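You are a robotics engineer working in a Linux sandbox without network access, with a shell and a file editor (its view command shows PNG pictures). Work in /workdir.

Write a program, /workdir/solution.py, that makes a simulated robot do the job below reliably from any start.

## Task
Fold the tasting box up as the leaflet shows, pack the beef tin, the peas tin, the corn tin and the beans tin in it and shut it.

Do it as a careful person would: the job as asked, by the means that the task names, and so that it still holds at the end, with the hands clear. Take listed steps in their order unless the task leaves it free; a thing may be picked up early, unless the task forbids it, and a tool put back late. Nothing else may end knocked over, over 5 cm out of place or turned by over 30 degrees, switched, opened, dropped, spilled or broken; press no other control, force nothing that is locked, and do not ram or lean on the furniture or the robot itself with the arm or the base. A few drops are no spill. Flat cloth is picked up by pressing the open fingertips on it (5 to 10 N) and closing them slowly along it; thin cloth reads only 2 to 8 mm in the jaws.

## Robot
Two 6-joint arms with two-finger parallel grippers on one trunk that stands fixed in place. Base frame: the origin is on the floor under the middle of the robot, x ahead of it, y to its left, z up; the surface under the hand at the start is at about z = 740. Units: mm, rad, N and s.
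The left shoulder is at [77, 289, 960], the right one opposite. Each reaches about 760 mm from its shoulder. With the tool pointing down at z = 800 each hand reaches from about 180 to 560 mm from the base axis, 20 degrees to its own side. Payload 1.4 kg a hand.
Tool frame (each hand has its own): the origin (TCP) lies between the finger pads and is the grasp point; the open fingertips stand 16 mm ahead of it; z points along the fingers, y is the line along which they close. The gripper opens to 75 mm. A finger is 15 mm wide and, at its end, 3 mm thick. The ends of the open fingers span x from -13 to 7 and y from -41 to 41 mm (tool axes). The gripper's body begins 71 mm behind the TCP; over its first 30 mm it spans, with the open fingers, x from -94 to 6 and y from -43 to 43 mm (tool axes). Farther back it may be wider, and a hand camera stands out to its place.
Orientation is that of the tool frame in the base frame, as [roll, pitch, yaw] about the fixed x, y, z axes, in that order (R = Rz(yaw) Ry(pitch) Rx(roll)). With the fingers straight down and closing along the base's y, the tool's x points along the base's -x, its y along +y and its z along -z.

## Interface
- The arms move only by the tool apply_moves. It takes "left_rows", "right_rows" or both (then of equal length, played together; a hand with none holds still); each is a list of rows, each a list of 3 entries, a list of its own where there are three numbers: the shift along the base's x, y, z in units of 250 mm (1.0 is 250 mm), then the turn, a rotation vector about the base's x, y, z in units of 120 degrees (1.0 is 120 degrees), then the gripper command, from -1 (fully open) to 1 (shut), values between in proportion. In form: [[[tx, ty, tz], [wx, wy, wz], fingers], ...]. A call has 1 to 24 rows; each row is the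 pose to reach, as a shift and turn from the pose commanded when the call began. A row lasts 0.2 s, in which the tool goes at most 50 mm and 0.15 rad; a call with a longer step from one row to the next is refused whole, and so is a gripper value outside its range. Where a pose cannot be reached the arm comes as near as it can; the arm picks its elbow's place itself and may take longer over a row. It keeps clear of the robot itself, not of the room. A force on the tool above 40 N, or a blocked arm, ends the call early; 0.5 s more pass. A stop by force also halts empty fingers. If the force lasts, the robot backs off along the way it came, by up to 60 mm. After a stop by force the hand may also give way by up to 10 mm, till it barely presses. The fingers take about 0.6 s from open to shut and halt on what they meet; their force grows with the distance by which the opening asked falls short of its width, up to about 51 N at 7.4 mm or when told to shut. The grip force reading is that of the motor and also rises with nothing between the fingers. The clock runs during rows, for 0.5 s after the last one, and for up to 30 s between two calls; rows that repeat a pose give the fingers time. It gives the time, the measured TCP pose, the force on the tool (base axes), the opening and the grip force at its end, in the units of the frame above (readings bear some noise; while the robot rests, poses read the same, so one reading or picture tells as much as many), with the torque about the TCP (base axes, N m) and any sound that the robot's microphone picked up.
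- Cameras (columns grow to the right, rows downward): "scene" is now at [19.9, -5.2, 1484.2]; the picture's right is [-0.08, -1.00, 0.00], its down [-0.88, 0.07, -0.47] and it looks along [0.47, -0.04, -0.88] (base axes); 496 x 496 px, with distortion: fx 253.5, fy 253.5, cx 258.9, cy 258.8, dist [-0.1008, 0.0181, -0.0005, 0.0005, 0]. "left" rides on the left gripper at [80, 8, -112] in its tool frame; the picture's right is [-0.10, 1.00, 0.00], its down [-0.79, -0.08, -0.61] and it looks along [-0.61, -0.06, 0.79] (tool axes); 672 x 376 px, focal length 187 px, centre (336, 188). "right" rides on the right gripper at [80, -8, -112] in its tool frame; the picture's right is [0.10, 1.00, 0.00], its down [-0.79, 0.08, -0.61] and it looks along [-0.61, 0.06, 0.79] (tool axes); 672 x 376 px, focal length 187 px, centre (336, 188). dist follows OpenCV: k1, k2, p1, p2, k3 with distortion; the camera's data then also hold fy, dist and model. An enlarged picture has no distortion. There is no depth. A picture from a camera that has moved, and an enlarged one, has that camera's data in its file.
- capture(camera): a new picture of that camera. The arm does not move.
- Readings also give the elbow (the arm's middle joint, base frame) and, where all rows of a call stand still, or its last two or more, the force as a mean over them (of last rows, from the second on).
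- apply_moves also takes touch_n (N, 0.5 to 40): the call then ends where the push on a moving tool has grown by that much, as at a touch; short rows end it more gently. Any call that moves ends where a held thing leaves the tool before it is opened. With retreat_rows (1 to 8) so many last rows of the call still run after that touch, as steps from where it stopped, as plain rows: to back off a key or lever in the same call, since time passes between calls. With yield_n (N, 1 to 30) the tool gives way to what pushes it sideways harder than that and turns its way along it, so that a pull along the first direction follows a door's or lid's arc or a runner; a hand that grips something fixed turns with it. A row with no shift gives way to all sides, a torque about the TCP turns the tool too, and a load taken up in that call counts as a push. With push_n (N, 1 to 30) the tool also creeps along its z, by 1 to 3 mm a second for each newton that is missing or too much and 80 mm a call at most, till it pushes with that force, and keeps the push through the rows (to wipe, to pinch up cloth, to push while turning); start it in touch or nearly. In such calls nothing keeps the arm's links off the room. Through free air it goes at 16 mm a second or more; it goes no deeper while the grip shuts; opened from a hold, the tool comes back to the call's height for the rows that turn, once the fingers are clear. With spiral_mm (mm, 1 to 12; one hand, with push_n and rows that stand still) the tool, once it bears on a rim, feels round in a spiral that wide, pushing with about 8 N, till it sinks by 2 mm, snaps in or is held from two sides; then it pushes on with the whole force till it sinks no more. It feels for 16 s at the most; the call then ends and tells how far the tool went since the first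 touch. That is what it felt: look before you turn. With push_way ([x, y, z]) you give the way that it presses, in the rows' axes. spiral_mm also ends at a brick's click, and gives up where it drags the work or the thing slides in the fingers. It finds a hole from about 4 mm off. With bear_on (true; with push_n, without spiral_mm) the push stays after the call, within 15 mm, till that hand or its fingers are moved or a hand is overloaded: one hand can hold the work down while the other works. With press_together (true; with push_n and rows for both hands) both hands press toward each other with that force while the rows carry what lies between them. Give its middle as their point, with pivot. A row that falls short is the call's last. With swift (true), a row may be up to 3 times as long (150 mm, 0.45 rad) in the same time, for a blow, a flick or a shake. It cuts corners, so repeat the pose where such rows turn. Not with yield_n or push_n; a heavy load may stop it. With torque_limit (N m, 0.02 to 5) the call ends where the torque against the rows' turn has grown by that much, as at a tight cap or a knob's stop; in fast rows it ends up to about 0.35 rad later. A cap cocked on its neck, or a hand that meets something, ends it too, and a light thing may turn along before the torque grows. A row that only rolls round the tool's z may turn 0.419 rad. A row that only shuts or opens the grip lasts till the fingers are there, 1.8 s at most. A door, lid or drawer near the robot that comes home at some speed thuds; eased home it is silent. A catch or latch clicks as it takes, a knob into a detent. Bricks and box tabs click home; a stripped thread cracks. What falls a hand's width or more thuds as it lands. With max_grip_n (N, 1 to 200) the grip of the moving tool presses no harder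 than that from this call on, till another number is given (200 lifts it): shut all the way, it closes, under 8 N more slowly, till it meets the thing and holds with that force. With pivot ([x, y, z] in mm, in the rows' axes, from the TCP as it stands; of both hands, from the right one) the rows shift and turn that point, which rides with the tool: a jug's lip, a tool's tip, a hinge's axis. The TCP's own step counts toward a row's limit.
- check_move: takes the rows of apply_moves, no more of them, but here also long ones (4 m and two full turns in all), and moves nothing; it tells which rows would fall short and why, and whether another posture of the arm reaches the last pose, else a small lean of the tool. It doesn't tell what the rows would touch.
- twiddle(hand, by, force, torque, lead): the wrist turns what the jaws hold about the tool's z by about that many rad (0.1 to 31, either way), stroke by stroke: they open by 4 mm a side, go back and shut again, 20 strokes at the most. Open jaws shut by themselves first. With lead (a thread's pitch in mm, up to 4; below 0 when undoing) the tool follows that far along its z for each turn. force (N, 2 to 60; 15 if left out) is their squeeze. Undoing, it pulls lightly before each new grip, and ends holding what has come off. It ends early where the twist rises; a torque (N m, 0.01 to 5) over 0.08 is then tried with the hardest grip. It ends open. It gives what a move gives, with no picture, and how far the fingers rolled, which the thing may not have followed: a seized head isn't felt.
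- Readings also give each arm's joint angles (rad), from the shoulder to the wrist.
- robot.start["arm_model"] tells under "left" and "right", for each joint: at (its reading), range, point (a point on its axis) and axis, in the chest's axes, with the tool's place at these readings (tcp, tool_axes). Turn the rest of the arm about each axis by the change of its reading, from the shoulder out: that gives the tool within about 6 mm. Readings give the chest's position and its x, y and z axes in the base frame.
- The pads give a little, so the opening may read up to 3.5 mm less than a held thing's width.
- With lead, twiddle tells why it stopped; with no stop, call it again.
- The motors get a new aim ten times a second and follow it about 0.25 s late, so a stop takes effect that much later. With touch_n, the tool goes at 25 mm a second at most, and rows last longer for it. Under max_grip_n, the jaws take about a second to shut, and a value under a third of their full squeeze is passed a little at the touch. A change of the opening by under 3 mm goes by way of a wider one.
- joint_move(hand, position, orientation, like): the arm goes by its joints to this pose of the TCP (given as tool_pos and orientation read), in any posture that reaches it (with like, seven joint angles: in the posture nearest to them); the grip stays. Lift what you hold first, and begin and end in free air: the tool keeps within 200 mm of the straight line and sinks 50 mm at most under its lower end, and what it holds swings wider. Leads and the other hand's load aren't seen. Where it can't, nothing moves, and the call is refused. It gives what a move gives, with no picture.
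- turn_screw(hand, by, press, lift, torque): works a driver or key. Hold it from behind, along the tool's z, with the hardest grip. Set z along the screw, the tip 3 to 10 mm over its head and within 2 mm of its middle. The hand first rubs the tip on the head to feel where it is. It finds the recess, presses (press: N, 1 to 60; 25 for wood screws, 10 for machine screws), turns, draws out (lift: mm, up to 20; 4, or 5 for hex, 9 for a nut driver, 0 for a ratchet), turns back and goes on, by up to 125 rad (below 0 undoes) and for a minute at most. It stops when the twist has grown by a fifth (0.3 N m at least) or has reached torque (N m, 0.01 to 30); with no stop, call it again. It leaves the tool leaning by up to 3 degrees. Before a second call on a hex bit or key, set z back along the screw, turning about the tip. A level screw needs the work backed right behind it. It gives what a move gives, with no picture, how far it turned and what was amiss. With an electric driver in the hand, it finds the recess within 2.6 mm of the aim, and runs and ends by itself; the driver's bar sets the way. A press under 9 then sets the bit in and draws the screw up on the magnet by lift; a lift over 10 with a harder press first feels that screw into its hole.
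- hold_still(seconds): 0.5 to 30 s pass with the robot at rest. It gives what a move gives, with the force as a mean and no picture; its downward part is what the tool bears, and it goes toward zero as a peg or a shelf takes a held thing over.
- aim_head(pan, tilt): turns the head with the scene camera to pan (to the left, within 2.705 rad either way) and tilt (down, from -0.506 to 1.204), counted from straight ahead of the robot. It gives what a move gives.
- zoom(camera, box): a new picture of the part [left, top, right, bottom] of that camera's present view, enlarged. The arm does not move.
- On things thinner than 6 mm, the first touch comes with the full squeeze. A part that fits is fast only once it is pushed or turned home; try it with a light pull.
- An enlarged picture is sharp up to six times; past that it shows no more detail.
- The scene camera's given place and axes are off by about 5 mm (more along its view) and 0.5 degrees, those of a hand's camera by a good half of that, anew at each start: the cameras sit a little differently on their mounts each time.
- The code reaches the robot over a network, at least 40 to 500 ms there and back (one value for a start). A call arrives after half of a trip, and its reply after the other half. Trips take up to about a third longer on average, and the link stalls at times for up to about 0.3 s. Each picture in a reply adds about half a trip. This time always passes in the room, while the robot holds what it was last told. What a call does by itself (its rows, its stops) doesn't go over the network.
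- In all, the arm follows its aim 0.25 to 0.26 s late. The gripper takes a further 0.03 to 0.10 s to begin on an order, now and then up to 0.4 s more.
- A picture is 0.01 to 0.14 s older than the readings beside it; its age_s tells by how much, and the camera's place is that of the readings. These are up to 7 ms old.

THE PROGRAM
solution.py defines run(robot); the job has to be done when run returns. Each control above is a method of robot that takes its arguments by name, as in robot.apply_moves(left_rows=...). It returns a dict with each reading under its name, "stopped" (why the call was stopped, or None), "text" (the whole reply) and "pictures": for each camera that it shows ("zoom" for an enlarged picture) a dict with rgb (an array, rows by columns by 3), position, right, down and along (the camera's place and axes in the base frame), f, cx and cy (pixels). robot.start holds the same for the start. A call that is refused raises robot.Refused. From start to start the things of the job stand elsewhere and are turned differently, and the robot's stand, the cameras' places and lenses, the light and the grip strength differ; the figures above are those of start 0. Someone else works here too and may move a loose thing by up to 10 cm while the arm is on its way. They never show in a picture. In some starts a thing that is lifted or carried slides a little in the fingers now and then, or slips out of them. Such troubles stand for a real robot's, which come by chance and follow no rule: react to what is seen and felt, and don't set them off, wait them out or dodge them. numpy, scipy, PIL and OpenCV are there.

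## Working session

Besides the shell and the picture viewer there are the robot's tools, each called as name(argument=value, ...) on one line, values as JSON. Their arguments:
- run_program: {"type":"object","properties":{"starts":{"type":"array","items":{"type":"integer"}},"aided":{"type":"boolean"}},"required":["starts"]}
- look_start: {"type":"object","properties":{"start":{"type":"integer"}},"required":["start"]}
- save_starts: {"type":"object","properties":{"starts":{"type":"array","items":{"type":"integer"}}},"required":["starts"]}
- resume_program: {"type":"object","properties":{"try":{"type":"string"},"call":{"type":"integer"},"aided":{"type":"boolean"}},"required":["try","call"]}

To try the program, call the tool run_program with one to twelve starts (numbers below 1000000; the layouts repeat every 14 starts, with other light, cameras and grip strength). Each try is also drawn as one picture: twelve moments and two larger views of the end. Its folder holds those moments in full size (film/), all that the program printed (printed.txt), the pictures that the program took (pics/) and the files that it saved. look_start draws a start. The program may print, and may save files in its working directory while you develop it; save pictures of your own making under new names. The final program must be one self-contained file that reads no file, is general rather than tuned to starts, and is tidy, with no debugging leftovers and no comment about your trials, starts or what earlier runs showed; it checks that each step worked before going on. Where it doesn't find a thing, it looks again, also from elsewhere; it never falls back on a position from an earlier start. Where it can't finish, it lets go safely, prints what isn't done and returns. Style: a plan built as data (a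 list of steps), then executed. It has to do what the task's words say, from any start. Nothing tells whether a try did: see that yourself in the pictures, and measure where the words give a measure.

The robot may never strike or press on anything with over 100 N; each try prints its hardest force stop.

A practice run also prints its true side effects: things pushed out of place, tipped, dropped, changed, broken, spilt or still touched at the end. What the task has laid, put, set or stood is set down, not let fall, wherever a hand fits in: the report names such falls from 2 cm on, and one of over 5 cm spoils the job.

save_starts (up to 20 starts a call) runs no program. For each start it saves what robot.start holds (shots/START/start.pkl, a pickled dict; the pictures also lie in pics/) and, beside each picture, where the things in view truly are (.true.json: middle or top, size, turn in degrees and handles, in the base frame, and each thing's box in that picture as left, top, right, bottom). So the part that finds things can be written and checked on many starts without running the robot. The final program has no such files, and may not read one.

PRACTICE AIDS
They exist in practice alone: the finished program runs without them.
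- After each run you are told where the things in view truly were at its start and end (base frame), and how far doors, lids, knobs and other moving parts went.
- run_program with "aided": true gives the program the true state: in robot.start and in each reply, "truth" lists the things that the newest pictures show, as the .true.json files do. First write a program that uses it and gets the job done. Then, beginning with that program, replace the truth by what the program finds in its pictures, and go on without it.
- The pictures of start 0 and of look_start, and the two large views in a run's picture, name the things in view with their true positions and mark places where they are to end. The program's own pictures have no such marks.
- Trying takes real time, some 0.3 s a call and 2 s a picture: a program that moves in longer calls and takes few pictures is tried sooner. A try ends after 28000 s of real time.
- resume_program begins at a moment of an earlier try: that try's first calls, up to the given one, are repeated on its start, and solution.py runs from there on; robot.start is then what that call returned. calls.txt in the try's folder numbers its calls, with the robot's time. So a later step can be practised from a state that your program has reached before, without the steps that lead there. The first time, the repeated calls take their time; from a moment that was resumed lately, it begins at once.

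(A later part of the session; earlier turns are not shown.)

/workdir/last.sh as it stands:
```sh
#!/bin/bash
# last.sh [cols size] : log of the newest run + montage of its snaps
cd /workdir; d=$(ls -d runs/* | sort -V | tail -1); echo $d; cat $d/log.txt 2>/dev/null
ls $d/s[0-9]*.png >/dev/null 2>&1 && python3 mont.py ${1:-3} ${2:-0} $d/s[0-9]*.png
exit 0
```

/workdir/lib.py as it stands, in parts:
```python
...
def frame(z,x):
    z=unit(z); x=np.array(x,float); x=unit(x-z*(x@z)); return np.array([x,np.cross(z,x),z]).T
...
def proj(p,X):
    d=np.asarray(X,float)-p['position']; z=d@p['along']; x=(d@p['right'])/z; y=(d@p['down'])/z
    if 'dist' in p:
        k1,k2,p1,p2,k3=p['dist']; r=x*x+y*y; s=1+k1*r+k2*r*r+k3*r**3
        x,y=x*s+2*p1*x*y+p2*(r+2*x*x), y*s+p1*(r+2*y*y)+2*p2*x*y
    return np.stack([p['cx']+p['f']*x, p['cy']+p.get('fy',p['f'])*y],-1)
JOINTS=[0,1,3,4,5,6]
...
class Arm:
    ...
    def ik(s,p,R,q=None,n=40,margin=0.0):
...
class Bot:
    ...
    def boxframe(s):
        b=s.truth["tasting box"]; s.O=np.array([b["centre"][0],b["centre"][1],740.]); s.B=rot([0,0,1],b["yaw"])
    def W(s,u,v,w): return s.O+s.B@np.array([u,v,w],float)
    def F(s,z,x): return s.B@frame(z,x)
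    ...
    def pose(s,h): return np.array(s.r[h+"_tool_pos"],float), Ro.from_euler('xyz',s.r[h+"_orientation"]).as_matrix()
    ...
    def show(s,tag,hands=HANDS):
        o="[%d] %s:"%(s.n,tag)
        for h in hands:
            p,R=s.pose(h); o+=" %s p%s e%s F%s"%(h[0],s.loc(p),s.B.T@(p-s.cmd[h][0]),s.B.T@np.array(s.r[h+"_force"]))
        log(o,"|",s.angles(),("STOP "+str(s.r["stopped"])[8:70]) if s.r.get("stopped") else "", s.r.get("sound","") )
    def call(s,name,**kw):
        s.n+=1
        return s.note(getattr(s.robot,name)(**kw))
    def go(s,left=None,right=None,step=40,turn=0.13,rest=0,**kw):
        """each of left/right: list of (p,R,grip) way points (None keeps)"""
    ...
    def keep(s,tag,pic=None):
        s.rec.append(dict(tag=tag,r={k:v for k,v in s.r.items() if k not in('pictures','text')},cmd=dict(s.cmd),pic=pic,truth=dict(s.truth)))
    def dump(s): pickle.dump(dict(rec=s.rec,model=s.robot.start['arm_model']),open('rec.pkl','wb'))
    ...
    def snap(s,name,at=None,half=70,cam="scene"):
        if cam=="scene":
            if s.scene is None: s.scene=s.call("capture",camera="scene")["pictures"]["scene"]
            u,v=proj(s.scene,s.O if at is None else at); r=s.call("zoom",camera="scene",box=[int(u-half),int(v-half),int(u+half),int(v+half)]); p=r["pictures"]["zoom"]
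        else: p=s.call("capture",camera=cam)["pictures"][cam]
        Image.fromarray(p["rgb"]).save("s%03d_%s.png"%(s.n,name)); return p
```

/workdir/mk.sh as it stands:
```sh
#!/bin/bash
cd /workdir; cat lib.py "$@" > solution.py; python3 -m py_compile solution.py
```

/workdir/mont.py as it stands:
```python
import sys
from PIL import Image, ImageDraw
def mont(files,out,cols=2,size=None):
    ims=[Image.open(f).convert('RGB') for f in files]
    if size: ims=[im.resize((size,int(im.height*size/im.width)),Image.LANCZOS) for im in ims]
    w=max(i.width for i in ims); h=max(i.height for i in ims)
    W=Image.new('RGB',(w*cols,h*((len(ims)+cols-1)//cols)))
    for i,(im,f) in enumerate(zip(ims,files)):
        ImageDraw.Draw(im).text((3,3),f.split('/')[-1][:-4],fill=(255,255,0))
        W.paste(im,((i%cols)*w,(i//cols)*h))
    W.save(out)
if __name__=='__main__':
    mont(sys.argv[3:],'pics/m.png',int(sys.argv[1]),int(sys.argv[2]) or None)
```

```bash
cd /workdir; ./last.sh 4 400
```

```text
runs/013_start10
[4] down: r p[112.8  -1.3  24. ] e[ 2.3 -1.3  4.4] F[1.1 1.5 9.6] |  box [0. 0. 1.] y-86 t0  
[6] push: r p[94.  -3.9 20.8] e[24.5 -3.9 -0.8] F[10.5 -3.1  5. ] |  box [0. 0. 1.] y-86 t0  
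(array([128.8,  -3.1,  -0.4]), array([-0.3, -5.8,  1.4]))
[8] a: r p[92.9 -3.6 23.9] e[26.4 -3.6 -6.7] F[10.2 -2.6 -1.9] | RS=3 box [0. 0. 1.] y-86 t0  
(array([128. ,  -2.7,   3.2]), array([-0.3, -6.6,  1.7]))
[10] a: r p[92.  -3.6 28.9] e[27.5 -3.6 -9.7] F[ 8.8  2.5 -4.3] | RS=8 box [0. 0. 1.] y-86 t0  
(array([127.2,  -2.5,   8.4]), array([-0.2, -7. ,  2. ]))
[12] a: r p[91.2 -3.4 34.4] e[ 27.7  -3.4 -10.2] F[ 9.7  0.5 -4.6] | RS=15 box [0. 0. 2.] y-86 t0  
(array([126.4,  -2.4,  13.9]), array([-0.2, -7. ,  1.8]))
[14] a: r p[70.2 -1.7 45.7] e[ 7.7 -1.7 -4.9] F[-0.7  0.9 -1.4] | RS=2 box [0. 0. 1.] y-86 t0  
(array([103.5,  -1.3,  22.2]), array([-0.1, -2. ,  0.8]))
[16] a: r p[62.7  0.6 52.3] e[ 2.2  0.6 -4.3] F[-0.4  0.9 -1.8] | RS=2 box [0. 0. 1.] y-86 t0  
(array([95.4,  1. , 28. ]), array([ 0.3, -0.5,  0.4]))
[18] a: r p[59.   0.1 58. ] e[ 1.5  0.1 -4.6] F[-0.5 -0.1 -2.3] | RS=2 box [0. 0. 1.] y-86 t0  
(array([91.8,  0.5, 33.7]), array([ 0.3, -0.5,  0.5]))
[20] off: r p[112.8  -1.3  63.3] e[ 2.3 -1.3 -3.3] F[-0.7  4.1 -1.2] | RS=2 box [0. 0. 1.] y-86 t0  
```

View /workdir/pics/m.png

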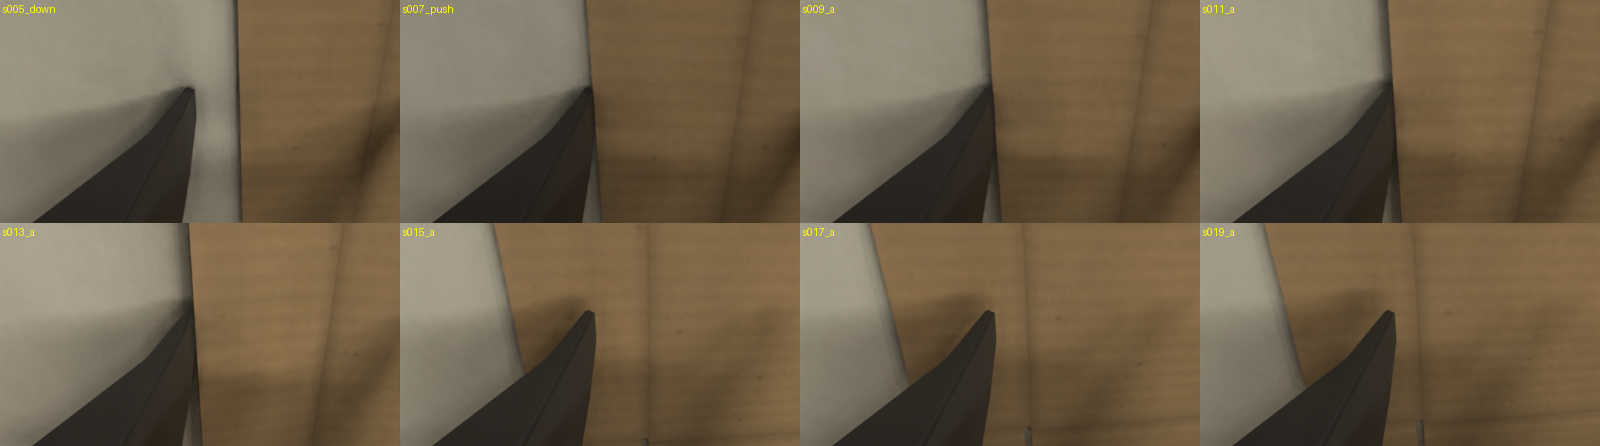

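```bash
cd /workdir
cat > e1.py <<'EOF'
def run(robot):
    b=Bot(robot); b.boxframe(); W=b.W
    RL=b.F([0.5,0,-1],[0,-1,0]); RR=b.F([-0.25,0,-1],[0,-1,0])
    pad=np.array([0,-37.5,16]); T=lambda u,v,w,R=RR: W(u,v,w)-R@pad
    b.go(left=(W(-60,0,80),RL,1),right=(T(146,0,60),RR,-1))
    b.go(left=(W(-60,0,25),),right=(T(143,0,10),),rest=2)
    b.go(left=(None,),rest=3,push_n=24,push_way=[0,0,-1],bear_on=True); b.cmd["left"]=b.pose("left")
    for k in range(3):
        b.go(right=[(T(143,0,10),),(T(143,0,-5),)],step=8,rest=1)
        r=b.go(right=(T(97,0,-3),),step=6); b.show("push",["right"])
        b.go(right=[(T(90,0,20),),(T(82,0,32),)],step=25); b.show("a",["right"])
        b.go(right=(T(143,0,32),)); b.show("off",["right"])
        if b.truth["right side"]["now"]>15: break
    b.go(right=(T(143,0,8),),rest=2)
    R=b.F([-0.75,0,-0.66],[0,-1,0])
    b.go(right=(T(146,0,12,R),R,1)); pad[1]=0
    b.go(right=(T(146,0,1,R),R),rest=2); b.show("low",["right"])
    b.go(right=(T(125,0,3,R),R),step=10); b.show("under",["right"])
    for u,w in ((100,18),(90,25),(80,28),(70,30),(60,28),(52,24),(45,18)):
        b.go(right=[(T(110,0,12,R),),(T(u,0,w,R),)],step=10); b.show("fold",["right"])
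        b.go(right=(T(125,0,12,R),)); b.show("   off",[])
    for i in range(3):
        b.call("hold_still",seconds=10); b.show("10s",[])
    b.snap("end",W(100,0,0),42)
EOF
./mk.sh e1.py
```

```text
(no output)
```

run_program(starts=[10], aided=true)

```text
start 10: the program ran to its end; ended at 74 s after 33 calls; force stops 0; side effects: tasting box is still touched; tasting box right side is still touched; picture: runs/014_start10/film.png
truly, at the start (base frame, mm): tasting box middle [403.0, 40.0, 741.0], turned -86.0 degrees; beef tin middle [214.0, 257.0, 750.0], turned 88.0 degrees; tasting box inside top [405.0, 40.0, 743.0], turned -86.0 degrees; peas tin middle [488.0, 292.0, 750.0], turned 14.0 degrees; corn tin middle [229.0, -272.0, 750.0], turned -59.0 degrees; beans tin middle [345.0, -193.0, 750.0], turned -159.0 degrees; tasting box right front ear middle [311.0, -77.0, 741.0], turned to -0.0 degrees (shut 90.0, open 0.0); tasting box right side middle [410.0, -70.0, 741.0], turned to 0.0 degrees (shut 90.0, open 0.0); tasting box left front ear middle [296.0, 143.0, 741.0], turned to -0.0 degrees (shut 90.0, open 0.0); tasting box right back ear middle [507.0, -63.0, 741.0], turned to 0.0 degrees (shut 90.0, open 0.0); tasting box left side middle [396.0, 150.0, 741.0], turned to 0.0 degrees (shut 90.0, open 0.0); tasting box front wall middle [306.0, 33.0, 741.0], turned to -0.0 degrees (shut 90.0, open 0.0); tasting box wall top middle [279.0, 31.0, 741.0], turned to -0.0 degrees (shut 90.0, open 0.0); tasting box inner wall middle [252.0, 30.0, 741.0], turned to 0.0 degrees (shut 90.0, open 0.0); tasting box back wall middle [501.0, 46.0, 741.0], turned to -0.0 degrees (shut 90.0, open 0.0); tasting box left back ear middle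 [493.0, 156.0, 741.0], turned to 0.0 degrees (shut 90.0, open 0.0)
truly, at the end (base frame, mm): tasting box middle [403.0, 32.0, 741.0], turned -86.0 degrees; beef tin middle [214.0, 257.0, 750.0], turned 88.0 degrees; tasting box inside top [405.0, 32.0, 743.0], turned -86.0 degrees; peas tin middle [488.0, 292.0, 750.0], turned 14.0 degrees; corn tin middle [229.0, -272.0, 750.0], turned -59.0 degrees; beans tin middle [345.0, -193.0, 750.0], turned -159.0 degrees; tasting box right side middle [410.0, -78.0, 745.0], turned to 8.3 degrees (shut 90.0, open 0.0); tasting box left side middle [396.0, 142.0, 742.0], turned to 0.2 degrees (shut 90.0, open 0.0); tasting box right back ear middle [507.0, -71.0, 745.0], turned to 0.6 degrees (shut 90.0, open 0.0); tasting box right front ear middle [310.0, -84.0, 745.0], turned to 0.1 degrees (shut 90.0, open 0.0); tasting box left back ear middle [493.0, 148.0, 742.0], turned to 0.2 degrees (shut 90.0, open 0.0); tasting box left front ear middle [296.0, 135.0, 742.0], turned to 0.1 degrees (shut 90.0, open 0.0); tasting box front wall middle [305.0, 26.0, 742.0], turned to 0.1 degrees (shut 90.0, open 0.0); tasting box back wall middle [501.0, 38.0, 741.0], turned to 0.1 degrees (shut 90.0, open 0.0); tasting box wall top middle [279.0, 24.0, 742.0], turned to -0.0 degrees (shut 90.0, open 0.0); tasting box inner wall middle [252.0, 22.0, 742.0], turned to -0.0 degrees (shut 90.0, open 0.0)
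truly, parts that move: tasting box right front ear turns from 90 (shut) to 0 (open) degrees: -0 at the start, -0 to 0.1 on the way, 0.1 at the end; tasting box right side turns from 90 (shut) to 0 (open) degrees: 0 at the start, 0 to 46.5 on the way, 8.3 at the end; tasting box left front ear turns from 90 (shut) to 0 (open) degrees: -0 at the start, -0 to 0.1 on the way, 0.1 at the end; tasting box right back ear turns from 90 (shut) to 0 (open) degrees: 0 at the start, 0 to 0.7 on the way, 0.6 at the end; tasting box left side turns from 90 (shut) to 0 (open) degrees: 0 at the start, 0 to 0.2 on the way, 0.2 at the end; tasting box front wall turns from 90 (shut) to 0 (open) degrees: -0 at the start, -0 to 0.1 on the way, 0.1 at the end; tasting box wall top turns from 90 (shut) to 0 (open) degrees: -0 at the start, -0 to -0 on the way, -0 at the end; tasting box inner wall turns from 90 (shut) to 0 (open) degrees: 0 at the start, 0 to 0 on the way, -0 at the end
```

```bash
cd /workdir; ./last.sh 4 400
```

```text
runs/014_start10
[5] push: r p[94.1 -4.3 19.7] e[29.6 -4.3 -1.9] F[12.4 -2.6  5.2] |  box [ 2.  -0.1  1. ] y-86 t0  
[6] a: r p[63.  -1.9 50.1] e[13.5 -1.9 -6.5] F[-2.   0.6 -1.3] | RS=7 box [ 2.  -0.1  1. ] y-86 t0  
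[7] off: r p[112.9  -2.4  53.2] e[ 2.4 -2.4 -3.4] F[-0.3  3.9 -0.9] | RS=7 box [ 2.  -0.1  1. ] y-86 t0  
[9] push: r p[94.2 -4.6 19.5] e[29.7 -4.6 -2.1] F[12.1 -3.   4.9] | RS=7 box [ 3.  -0.2  1. ] y-86 t0  
[10] a: r p[80.2 -3.7 48.7] e[30.7 -3.7 -7.9] F[8.4 2.8 1.7] | RS=46 box [ 3.  -0.2  1. ] y-86 t0  
[11] off: r p[111.6  -3.   54.2] e[ 1.1 -3.  -2.4] F[-1.5  4.5 -0.8] | RS=19 box [ 3.  -0.2  1. ] y-86 t0  
[14] low: r p[150.6  -2.1  25.3] e[-7.4 -2.1 13.7] F[ 0.4 -5.4  6.3] | RS=17 box [6.1 0.6 1. ] y-86 t0  
[15] under: r p[146.   -4.3  17.3] e[ 8.9 -4.3  3.7] F[16.2  0.4  9.7] | RS=3 box [6.1 0.6 1. ] y-86 t0  
[16] fold: r p[144.3  -4.3  18.5] e[0. 0. 0.] F[7.2 0.6 4.7] | RBE=1 box [ 3.  -0.2  1. ] y-86 t0 STOP in row 4 (right hand): the held thing left the tool; the comma 
[17]    off: | RBE=1 box [ 3.  -0.2  1. ] y-86 t0  
[18] fold: r p[107.2  -4.   30.6] e[ 5.2 -4.  -5. ] F[-1.7 -2.7  1.1] | RBE=1 RS=9 box [ 3.  -0.2  1. ] y-86 t0  
[19]    off: | RBE=1 RS=8 box [ 4.  -0.3  1. ] y-86 t0  
[20] fold: r p[88.4 -5.4 35.6] e[-3.6 -5.4 -3. ] F[ 0.7  0.4 -1.5] | RBE=1 RS=9 box [ 4.  -0.3  1. ] y-86 t0  
[21]    off: | RBE=1 RS=8 box [ 4.  -0.3  1. ] y-86 t0  
[22] fold: r p[77.6 -5.2 38.9] e[-4.4 -5.2 -1.7] F[ 0.9  0.1 -1.4] | RBE=1 RS=9 box [ 4.  -0.3  1. ] y-86 t0  
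[23]    off: | RBE=1 RS=9 box [ 4.  -0.3  1. ] y-86 t0  
[24] fold: r p[68.5 -4.8 36.3] e[-3.5 -4.8 -2.3] F[-0.2  0.  -2.2] | RBE=1 RS=9 box [ 5.  -0.3  1. ] y-86 t0  
[25]    off: | RBE=1 RS=8 box [ 5.  -0.3  1. ] y-86 t0  
[26] fold: r p[59.8 -3.2 36.1] e[-4.2 -3.2  1.5] F[ 0.5 -2.9  1.5] | RBE=1 RS=9 box [ 5.  -0.3  1. ] y-86 t0  
[27]    off: | RBE=1 RS=6 box [ 5.  -0.3  1. ] y-86 t0  
[28] fold: r p[52.7 -3.6 31.3] e[-4.3 -3.6  2.7] F[ 1.5 -3.2  1.6] | RBE=1 RS=9 box [ 5.  -0.3  1. ] y-86 t0  
[29]    off: | RBE=1 RS=6 box [ 6.  -0.4  1. ] y-86 t0  
[30] 10s: | RBE=1 RS=7 box [ 7.  -0.5  1. ] y-86 t0  
[31] 10s: | RBE=1 RS=8 box [ 7.  -0.5  1. ] y-86 t0  
[32] 10s: | RS=8 box [ 8.  -0.6  1. ] y-86 t0  
```

```bash
cd /workdir; cat > e1.py <<'EOF'
def run(robot):
    b=Bot(robot); b.boxframe(); W=b.W
    RL=b.F([0.5,0,-1],[0,-1,0]); RR=b.F([-0.25,0,-1],[0,-1,0])
    pad=np.array([0,-37.5,16]); T=lambda u,v,w,R=RR: W(u,v,w)-R@pad
    b.go(left=(W(-70,0,80),RL,1),right=(T(146,0,60),RR,-1))
    b.go(left=(W(-70,0,25),),right=(T(143,0,10),),rest=2)
    b.go(left=(None,),rest=3,push_n=20,push_way=[0,0,-1],bear_on=True); b.cmd["left"]=b.pose("left")
    for k in range(3):
        b.go(right=[(T(143,0,10),),(T(143,0,-5),)],step=8,rest=1)
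        r=b.go(right=(T(97,0,-3),),step=6)
        b.go(right=[(T(90,0,20),),(T(82,0,32),)],step=25); b.show("a",["right"])
        if b.truth["right side"]["now"]>25: break
        b.go(right=(T(143,0,32),)); b.show("off",["right"])
    b.go(right=(T(70,0,34),)); b.show("b",["right"])
    b.go(right=(T(135,0,34),)); b.show("off",[])
    b.go(right=(T(70,0,34),)); b.show("b",["right"])
    b.call("hold_still",seconds=20); b.show("held",["right"])
    b.go(right=(T(135,0,34),)); b.show("off",[])
    b.go(right=(T(140,0,70),))
    R=b.F([-0.6,0,-0.8],[0,-1,0]); pad[1]=0
    b.go(right=(T(150,0,70,R),R,1),rest=2)
    b.go(right=(T(150,0,18,R),R),rest=2); b.show("low",["right"])
    for u,w in ((70,30),(60,30),(50,26),(45,20),(45,12),(48,5)):
        b.go(right=[(T(110,0,20,R),),(T(80,0,33,R),),(T(u,0,w,R),)],step=15,rest=1); b.show("fold",["right"])
        b.go(right=[(T(70,0,33,R),),(T(135,0,20,R),)]); b.show("   off",[])
    for i in range(3):
        b.call("hold_still",seconds=15); b.show("15s",[])
    b.snap("end",W(100,0,0),42)
EOF
./mk.sh e1.py
```

```text
(no output)
```

run_program(starts=[10], aided=true)

```text
start 10: the program ran to its end; ended at 112 s after 34 calls; force stops 1, the hardest at 41 N; side effects: tasting box is still touched; picture: runs/015_start10/film.png
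truly, at the start (base frame, mm): tasting box middle [403.0, 40.0, 741.0], turned -86.0 degrees; beef tin middle [214.0, 257.0, 750.0], turned 88.0 degrees; tasting box inside top [405.0, 40.0, 743.0], turned -86.0 degrees; peas tin middle [488.0, 292.0, 750.0], turned 14.0 degrees; corn tin middle [229.0, -272.0, 750.0], turned -59.0 degrees; beans tin middle [345.0, -193.0, 750.0], turned -159.0 degrees; tasting box right front ear middle [311.0, -77.0, 741.0], turned to -0.0 degrees (shut 90.0, open 0.0); tasting box right side middle [410.0, -70.0, 741.0], turned to 0.0 degrees (shut 90.0, open 0.0); tasting box left front ear middle [296.0, 143.0, 741.0], turned to -0.0 degrees (shut 90.0, open 0.0); tasting box right back ear middle [507.0, -63.0, 741.0], turned to 0.0 degrees (shut 90.0, open 0.0); tasting box left side middle [396.0, 150.0, 741.0], turned to 0.0 degrees (shut 90.0, open 0.0); tasting box front wall middle [306.0, 33.0, 741.0], turned to -0.0 degrees (shut 90.0, open 0.0); tasting box wall top middle [279.0, 31.0, 741.0], turned to -0.0 degrees (shut 90.0, open 0.0); tasting box inner wall middle [252.0, 30.0, 741.0], turned to 0.0 degrees (shut 90.0, open 0.0); tasting box back wall middle [501.0, 46.0, 741.0], turned to -0.0 degrees (shut 90.0, open 0.0); tasting box left back ear middle [493.0, 156.0, 741.0], turned to 0.0 degrees (shut 90.0, open 0.0)
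truly, at the end (base frame, mm): tasting box middle [402.0, 33.0, 741.0], turned -86.0 degrees; beef tin middle [214.0, 257.0, 750.0], turned 88.0 degrees; tasting box inside top [404.0, 33.0, 743.0], turned -86.0 degrees; peas tin middle [488.0, 292.0, 750.0], turned 14.0 degrees; corn tin middle [229.0, -272.0, 750.0], turned -59.0 degrees; beans tin middle [345.0, -193.0, 750.0], turned -159.0 degrees; tasting box left side middle [396.0, 143.0, 742.0], turned to 0.2 degrees (shut 90.0, open 0.0); tasting box right side middle [408.0, -56.0, 765.0], turned to 82.2 degrees (shut 90.0, open 0.0); tasting box right back ear middle [505.0, -56.0, 764.0], turned to -11.6 degrees (shut 90.0, open 0.0); tasting box left front ear middle [296.0, 137.0, 742.0], turned to -0.0 degrees (shut 90.0, open 0.0); tasting box left back ear middle [493.0, 149.0, 742.0], turned to 0.1 degrees (shut 90.0, open 0.0); tasting box right front ear middle [309.0, -68.0, 764.0], turned to -11.5 degrees (shut 90.0, open 0.0); tasting box front wall middle [305.0, 27.0, 742.0], turned to 0.0 degrees (shut 90.0, open 0.0); tasting box back wall middle [500.0, 39.0, 742.0], turned to 0.1 degrees (shut 90.0, open 0.0); tasting box wall top middle [278.0, 25.0, 742.0], turned to -0.0 degrees (shut 90.0, open 0.0); tasting box inner wall middle [252.0, 24.0, 742.0], turned to -0.0 degrees (shut 90.0, open 0.0)
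truly, parts that move: tasting box right front ear turns from 90 (shut) to 0 (open) degrees: -0 at the start, -27.7 to -0 on the way, -11.5 at the end; tasting box right side turns from 90 (shut) to 0 (open) degrees: 0 at the start, -0.1 to 146.9 on the way, 82.2 at the end; tasting box left front ear turns from 90 (shut) to 0 (open) degrees: -0 at the start, -0 to -0 on the way, -0 at the end; tasting box right back ear turns from 90 (shut) to 0 (open) degrees: 0 at the start, -27.7 to 0.1 on the way, -11.6 at the end; tasting box left side turns from 90 (shut) to 0 (open) degrees: 0 at the start, 0 to 0.2 on the way, 0.2 at the end; tasting box front wall turns from 90 (shut) to 0 (open) degrees: -0 at the start, -0 to -0 on the way, 0 at the end; tasting box wall top turns from 90 (shut) to 0 (open) degrees: -0 at the start, -0 to -0 on the way, -0 at the end; tasting box inner wall turns from 90 (shut) to 0 (open) degrees: 0 at the start, 0 to 0 on the way, -0 at the end
```

```bash
cd /workdir; ./last.sh 4 400
```

```text
runs/015_start10
[6] a: r p[63.4 -1.8 49.8] e[13.9 -1.8 -6.8] F[-2.   0.6 -1.4] | RS=8 box [ 2.  -0.1  1. ] y-86 t0  
[7] off: r p[112.5  -2.7  53.6] e[ 2.  -2.7 -3. ] F[-2.   3.8 -1.9] | RS=8 box [ 3.  -0.2  1. ] y-86 t0  
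[10] a: r p[80.6 -3.4 48.9] e[31.1 -3.4 -7.7] F[8.5 0.  1.2] | RS=47 box [ 3.  -0.2  1. ] y-86 t0  
[11] b: r p[58.6 -4.3 56.9] e[21.1 -4.3 -1.7] F[ 5.6 -2.8  4. ] | RS=80 box [ 3.  -0.2  1. ] y-86 t0  
[12] off: | RS=39 box [ 3.  -0.2  1. ] y-86 t0  
[13] b: r p[35.1  2.4 58. ] e[-2.4  2.4 -0.6] F[ 2.  -4.1  0.1] | RS=39 box [ 3.  -0.2  1. ] y-86 t0  
[14] held: r p[35.6  0.8 57.9] e[-1.9  0.8 -0.7] F[ 0.9 -1.9  1. ] | RS=39 box [ 5.  -0.3  1. ] y-86 t0  
[15] off: | RS=35 box [ 5.  -0.3  1. ] y-86 t0  
[18] low: r p[160.4  -0.1  31.7] e[ 0.8 -0.1  0.9] F[0.  0.2 0.9] | RS=35 box [ 5.  -0.3  1. ] y-86 t0  
[19] fold: r p[94.1 -4.7 36.6] e[14.5 -4.7 -6.2] F[ 7.5 -5.1  1.4] | RS=108 box [ 5.  -0.3  1. ] y-86 t0  
[20]    off: | RS=53 box [ 6.  -0.4  1. ] y-86 t0  
[21] fold: r p[83.3 -3.  36. ] e[13.7 -3.  -6.8] F[ 6.2 -2.9  2.1] | RS=134 box [ 6.  -0.4  1. ] y-86 t0  
[22]    off: | RS=68 box [ 6.  -0.4  1. ] y-86 t0  
[23] fold: r p[79.9 -4.6 33.9] e[20.3 -4.6 -4.9] F[14.3 -3.2  8.4] | RBE=-8 RFE=-8 RS=139 box [ 6.  -0.4  1. ] y-86 t0  
[24]    off: | RS=73 box [ 6.  -0.4  1. ] y-86 t0  
[25] fold: r p[77.9 -4.5 31.7] e[23.3 -4.5 -1.1] F[20.4 -1.4 16.9] | RBE=-17 RFE=-17 RS=143 box [ 6.  -0.4  1. ] y-86 t0  
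[26]    off: | RBE=-5 RFE=-5 RS=77 box [ 6.  -0.4  1. ] y-86 t0  
[27] fold: r p[79.2 -4.8 28.1] e[24.6 -4.8  3.3] F[25.6  0.3 24.8] | RBE=-26 RFE=-26 RS=147 box [ 6.  -0.4  1. ] y-86 t0  
[28]    off: | RBE=-11 RFE=-11 RS=81 box [ 5.9 -1.4  1. ] y-86 t0  
[29] fold: r p[83.5 -4.9 30. ] e[0. 0. 0.] F[5.9 3.  6.6] | RBE=-28 RFE=-28 RS=146 box [ 5.9 -1.4  1. ] y-86 t0 STOP in row 9 (right hand): the force on the tool passed its limit  
[30]    off: | RBE=-12 RFE=-12 RS=83 box [ 5.9 -1.4  1. ] y-86 t0  
[31] 15s: | RBE=-12 RFE=-12 RS=82 box [ 6.9 -1.5  1. ] y-86 t0  
[32] 15s: | RBE=-12 RFE=-12 RS=82 box [ 6.9 -1.5  1. ] y-86 t0  
[33] 15s: | RBE=-12 RFE=-12 RS=82 box [ 6.9 -1.5  1. ] y-86 t0  
```

```bash
cd /workdir
cat > e2.py <<'EOF'
def run(robot):
    b=Bot(robot); b.boxframe(); W=b.W; rng=np.random.default_rng(1)
    b.go(left=(np.array([300,400,980.]),None,1),right=(np.array([300,-400,980.]),None,1))
    for h,sg in (("right",1),("left",-1)):
        n=0
        while n<26:
            u,v,w=rng.uniform(-20,130),rng.uniform(-130,110),rng.uniform(35,110); a=np.radians(-150+n*7.5+rng.uniform(-10,10))
            z=np.array([rng.uniform(-.9,.2),rng.uniform(-.3,.7),-1]); x=np.array([np.cos(a),np.sin(a),0])
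            m=np.array([sg,1,1]); R=b.F(z*m,x*m); p=W(sg*u,v,w)-R@[0,0,16]
            q,err=b.arm[h].ik(p,R,np.array(b.r[h+"_joint angles"])[JOINTS],margin=0.1)
            cam=p+R@[100,0,-130]
            if err>0.5 or cam[2]<790 or (p+R@[-94,0,-65])[2]<785 or cam[0]<190: continue
            n+=1
            b.go(**{h:(p,R)},rest=2); b.keep(h+" air",b.call("capture",camera=h)["pictures"][h])
        b.keep(h+" shut",b.call("zoom",camera=h,box=[280,135,392,198])["pictures"]["zoom"])
        b.go(**{h:[(b.cmd[h][0]*[1,1,0]+[0,0,920],),(np.array([300,-sg*400,980.]),frame([0,0,-1],[-1,0,0]),-1)]},rest=2)
        b.keep(h+" open",b.call("zoom",camera=h,box=[260,130,412,215])["pictures"]["zoom"])
    u0,v0=proj(b.scene,W(0,50,0)); b.keep("all scene",b.call("zoom",camera="scene",box=[int(u0-90),int(v0-90),int(u0+90),int(v0+90)])["pictures"]["zoom"])
    b.dump(); b.show("end")
EOF
./mk.sh e2.py
```

```text
(no output)
```

run_program(starts=[10,5], aided=true)

```text
start 10: the program ran to its end; ended at 121 s after 112 calls; force stops 0; side effects: none; picture: runs/016_start10/film.png
truly, at the start (base frame, mm): tasting box middle [403.0, 40.0, 741.0], turned -86.0 degrees; beef tin middle [214.0, 257.0, 750.0], turned 88.0 degrees; tasting box inside top [405.0, 40.0, 743.0], turned -86.0 degrees; peas tin middle [488.0, 292.0, 750.0], turned 14.0 degrees; corn tin middle [229.0, -272.0, 750.0], turned -59.0 degrees; beans tin middle [345.0, -193.0, 750.0], turned -159.0 degrees; tasting box right front ear middle [311.0, -77.0, 741.0], turned to -0.0 degrees (shut 90.0, open 0.0); tasting box right side middle [410.0, -70.0, 741.0], turned to 0.0 degrees (shut 90.0, open 0.0); tasting box left front ear middle [296.0, 143.0, 741.0], turned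 to -0.0 degrees (shut 90.0, open 0.0); tasting box right back ear middle [507.0, -63.0, 741.0], turned to 0.0 degrees (shut 90.0, open 0.0); tasting box left side middle [396.0, 150.0, 741.0], turned to 0.0 degrees (shut 90.0, open 0.0); tasting box front wall middle [306.0, 33.0, 741.0], turned to -0.0 degrees (shut 90.0, open 0.0); tasting box wall top middle [279.0, 31.0, 741.0], turned to -0.0 degrees (shut 90.0, open 0.0); tasting box inner wall middle [252.0, 30.0, 741.0], turned to 0.0 degrees (shut 90.0, open 0.0); tasting box back wall middle [501.0, 46.0, 741.0], turned to -0.0 degrees (shut 90.0, open 0.0); tasting box left back ear middle [493.0, 156.0, 741.0], turned to 0.0 degrees (shut 90.0, open 0.0)
truly, at the end (base frame, mm): tasting box middle [403.0, 40.0, 741.0], turned -86.0 degrees; beef tin middle [214.0, 257.0, 750.0], turned 88.0 degrees; tasting box inside top [405.0, 40.0, 743.0], turned -86.0 degrees; peas tin middle [488.0, 292.0, 750.0], turned 14.0 degrees; corn tin middle [229.0, -272.0, 750.0], turned -59.0 degrees; beans tin middle [345.0, -193.0, 750.0], turned -159.0 degrees; catch beaker middle [566.0, -490.0, 779.0], turned -90.0 degrees; tasting box left front ear middle [296.0, 143.0, 741.0], turned to -0.0 degrees (shut 90.0, open 0.0); tasting box left side middle [396.0, 150.0, 741.0], turned to 0.0 degrees (shut 90.0, open 0.0); cup bracket middle [509.0, -605.0, 744.0], turned -90.0 degrees; tasting box left back ear middle [493.0, 156.0, 741.0], turned to 0.0 degrees (shut 90.0, open 0.0); tasting box right front ear middle [311.0, -77.0, 741.0], turned to -0.0 degrees (shut 90.0, open 0.0); tasting box right side middle [410.0, -70.0, 741.0], turned to 0.0 degrees (shut 90.0, open 0.0); stand leg middle [681.0, -470.0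, 813.0], turned 90.0 degrees; stand leg middle [681.0, -515.0, 813.0], turned 90.0 degrees; tasting box front wall middle [306.0, 33.0, 741.0], turned to -0.0 degrees (shut 90.0, open 0.0)
truly, parts that move: tasting box right front ear turns from 90 (shut) to 0 (open) degrees: -0 at the start, -0 to -0 on the way, -0 at the end; tasting box right side turns from 90 (shut) to 0 (open) degrees: 0 at the start, 0 to 0 on the way, 0 at the end; tasting box left front ear turns from 90 (shut) to 0 (open) degrees: -0 at the start, -0 to -0 on the way, -0 at the end; tasting box right back ear turns from 90 (shut) to 0 (open) degrees: 0 at the start, 0 to 0 on the way, 0 at the end; tasting box left side turns from 90 (shut) to 0 (open) degrees: 0 at the start, 0 to 0 on the way, 0 at the end; tasting box front wall turns from 90 (shut) to 0 (open) degrees: -0 at the start, -0 to -0 on the way, -0 at the end; tasting box wall top turns from 90 (shut) to 0 (open) degrees: -0 at the start, -0 to -0 on the way, -0 at the end; tasting box inner wall turns from 90 (shut) to 0 (open) degrees: 0 at the start, 0 to 0 on the way, 0 at the end

start 5: the program ran to its end; ended at 131 s after 113 calls; force stops 0; side effects: none; picture: runs/016_start5/film.png
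truly, at the start (base frame, mm): tasting box middle [408.0, -23.0, 741.0], turned -102.0 degrees; beef tin middle [224.0, 186.0, 750.0], turned -104.0 degrees; tasting box inside top [410.0, -23.0, 743.0], turned -102.0 degrees; peas tin middle [476.0, 233.0, 750.0], turned 138.0 degrees; corn tin middle [229.0, -258.0, 750.0], turned -36.0 degrees; beans tin middle [447.0, -228.0, 750.0], turned 74.0 degrees; tasting box right front ear middle [287.0, -110.0, 741.0], turned to -0.0 degrees (shut 90.0, open 0.0); tasting box right side middle [385.0, -131.0, 741.0], turned to 0.0 degrees (shut 90.0, open 0.0); tasting box front wall middle [312.0, -2.0, 741.0], turned to -0.0 degrees (shut 90.0, open 0.0); tasting box wall top middle [286.0, 3.0, 741.0], turned to -0.0 degrees (shut 90.0, open 0.0); tasting box inner wall middle [260.0, 9.0, 741.0], turned to 0.0 degrees (shut 90.0, open 0.0); tasting box left front ear middle [333.0, 106.0, 741.0], turned to -0.0 degrees (shut 90.0, open 0.0); tasting box right back ear middle [480.0, -151.0, 741.0], turned to 0.0 degrees (shut 90.0, open 0.0); tasting box back wall middle [504.0, -43.0, 741.0], turned to -0.0 degrees (shut 90.0, open 0.0); tasting box left side middle [431.0, 85.0, 741.0], turned to 0.0 degrees (shut 90.0, open 0.0); tasting box right lid wing middle [576.0, -161.0, 741.0], turned to 0.0 degrees (shut 90.0, open 0.0)
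truly, at the end (base frame, mm): tasting box middle [408.0, -23.0, 741.0], turned -102.0 degrees; beef tin middle [224.0, 186.0, 750.0], turned -104.0 degrees; tasting box inside top [410.0, -23.0, 743.0], turned -102.0 degrees; peas tin middle [476.0, 233.0, 750.0], turned 138.0 degrees; corn tin middle [229.0, -258.0, 750.0], turned -36.0 degrees; beans tin middle [447.0, -228.0, 750.0], turned 74.0 degrees; catch beaker middle [566.0, -540.0, 779.0], turned -90.0 degrees; tasting box right side middle [385.0, -131.0, 741.0], turned to 0.0 degrees (shut 90.0, open 0.0); tasting box left front ear middle [333.0, 106.0, 741.0], turned to -0.0 degrees (shut 90.0, open 0.0); tasting box right front ear middle [287.0, -110.0, 741.0], turned to -0.0 degrees (shut 90.0, open 0.0); tasting box right back ear middle [480.0, -151.0, 741.0], turned to 0.0 degrees (shut 90.0, open 0.0); cup bracket middle [509.0, -655.0, 744.0], turned -90.0 degrees; tasting box left side middle [431.0, 85.0, 741.0], turned to 0.0 degrees (shut 90.0, open 0.0); stand leg middle [681.0, -520.0, 813.0], turned 90.0 degrees; tasting box right lid wing middle [576.0, -161.0, 741.0], turned to 0.0 degrees (shut 90.0, open 0.0); stand leg middle [681.0, -565.0, 813.0], turned 90.0 degrees
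truly, parts that move: tasting box right front ear turns from 90 (shut) to 0 (open) degrees: -0 at the start, -0 to -0 on the way, -0 at the end; tasting box right side turns from 90 (shut) to 0 (open) degrees: 0 at the start, 0 to 0 on the way, 0 at the end; tasting box front wall turns from 90 (shut) to 0 (open) degrees: -0 at the start, -0 to -0 on the way, -0 at the end; tasting box wall top turns from 90 (shut) to 0 (open) degrees: -0 at the start, -0 to -0 on the way, -0 at the end; tasting box inner wall turns from 90 (shut) to 0 (open) degrees: 0 at the start, 0 to 0 on the way, 0 at the end; tasting box left front ear turns from 90 (shut) to 0 (open) degrees: -0 at the start, -0 to -0 on the way, -0 at the end; tasting box right back ear turns from 90 (shut) to 0 (open) degrees: 0 at the start, 0 to 0 on the way, 0 at the end; tasting box back wall turns from 90 (shut) to 0 (open) degrees: -0 at the start, -0 to -0 on the way, -0 at the end
```

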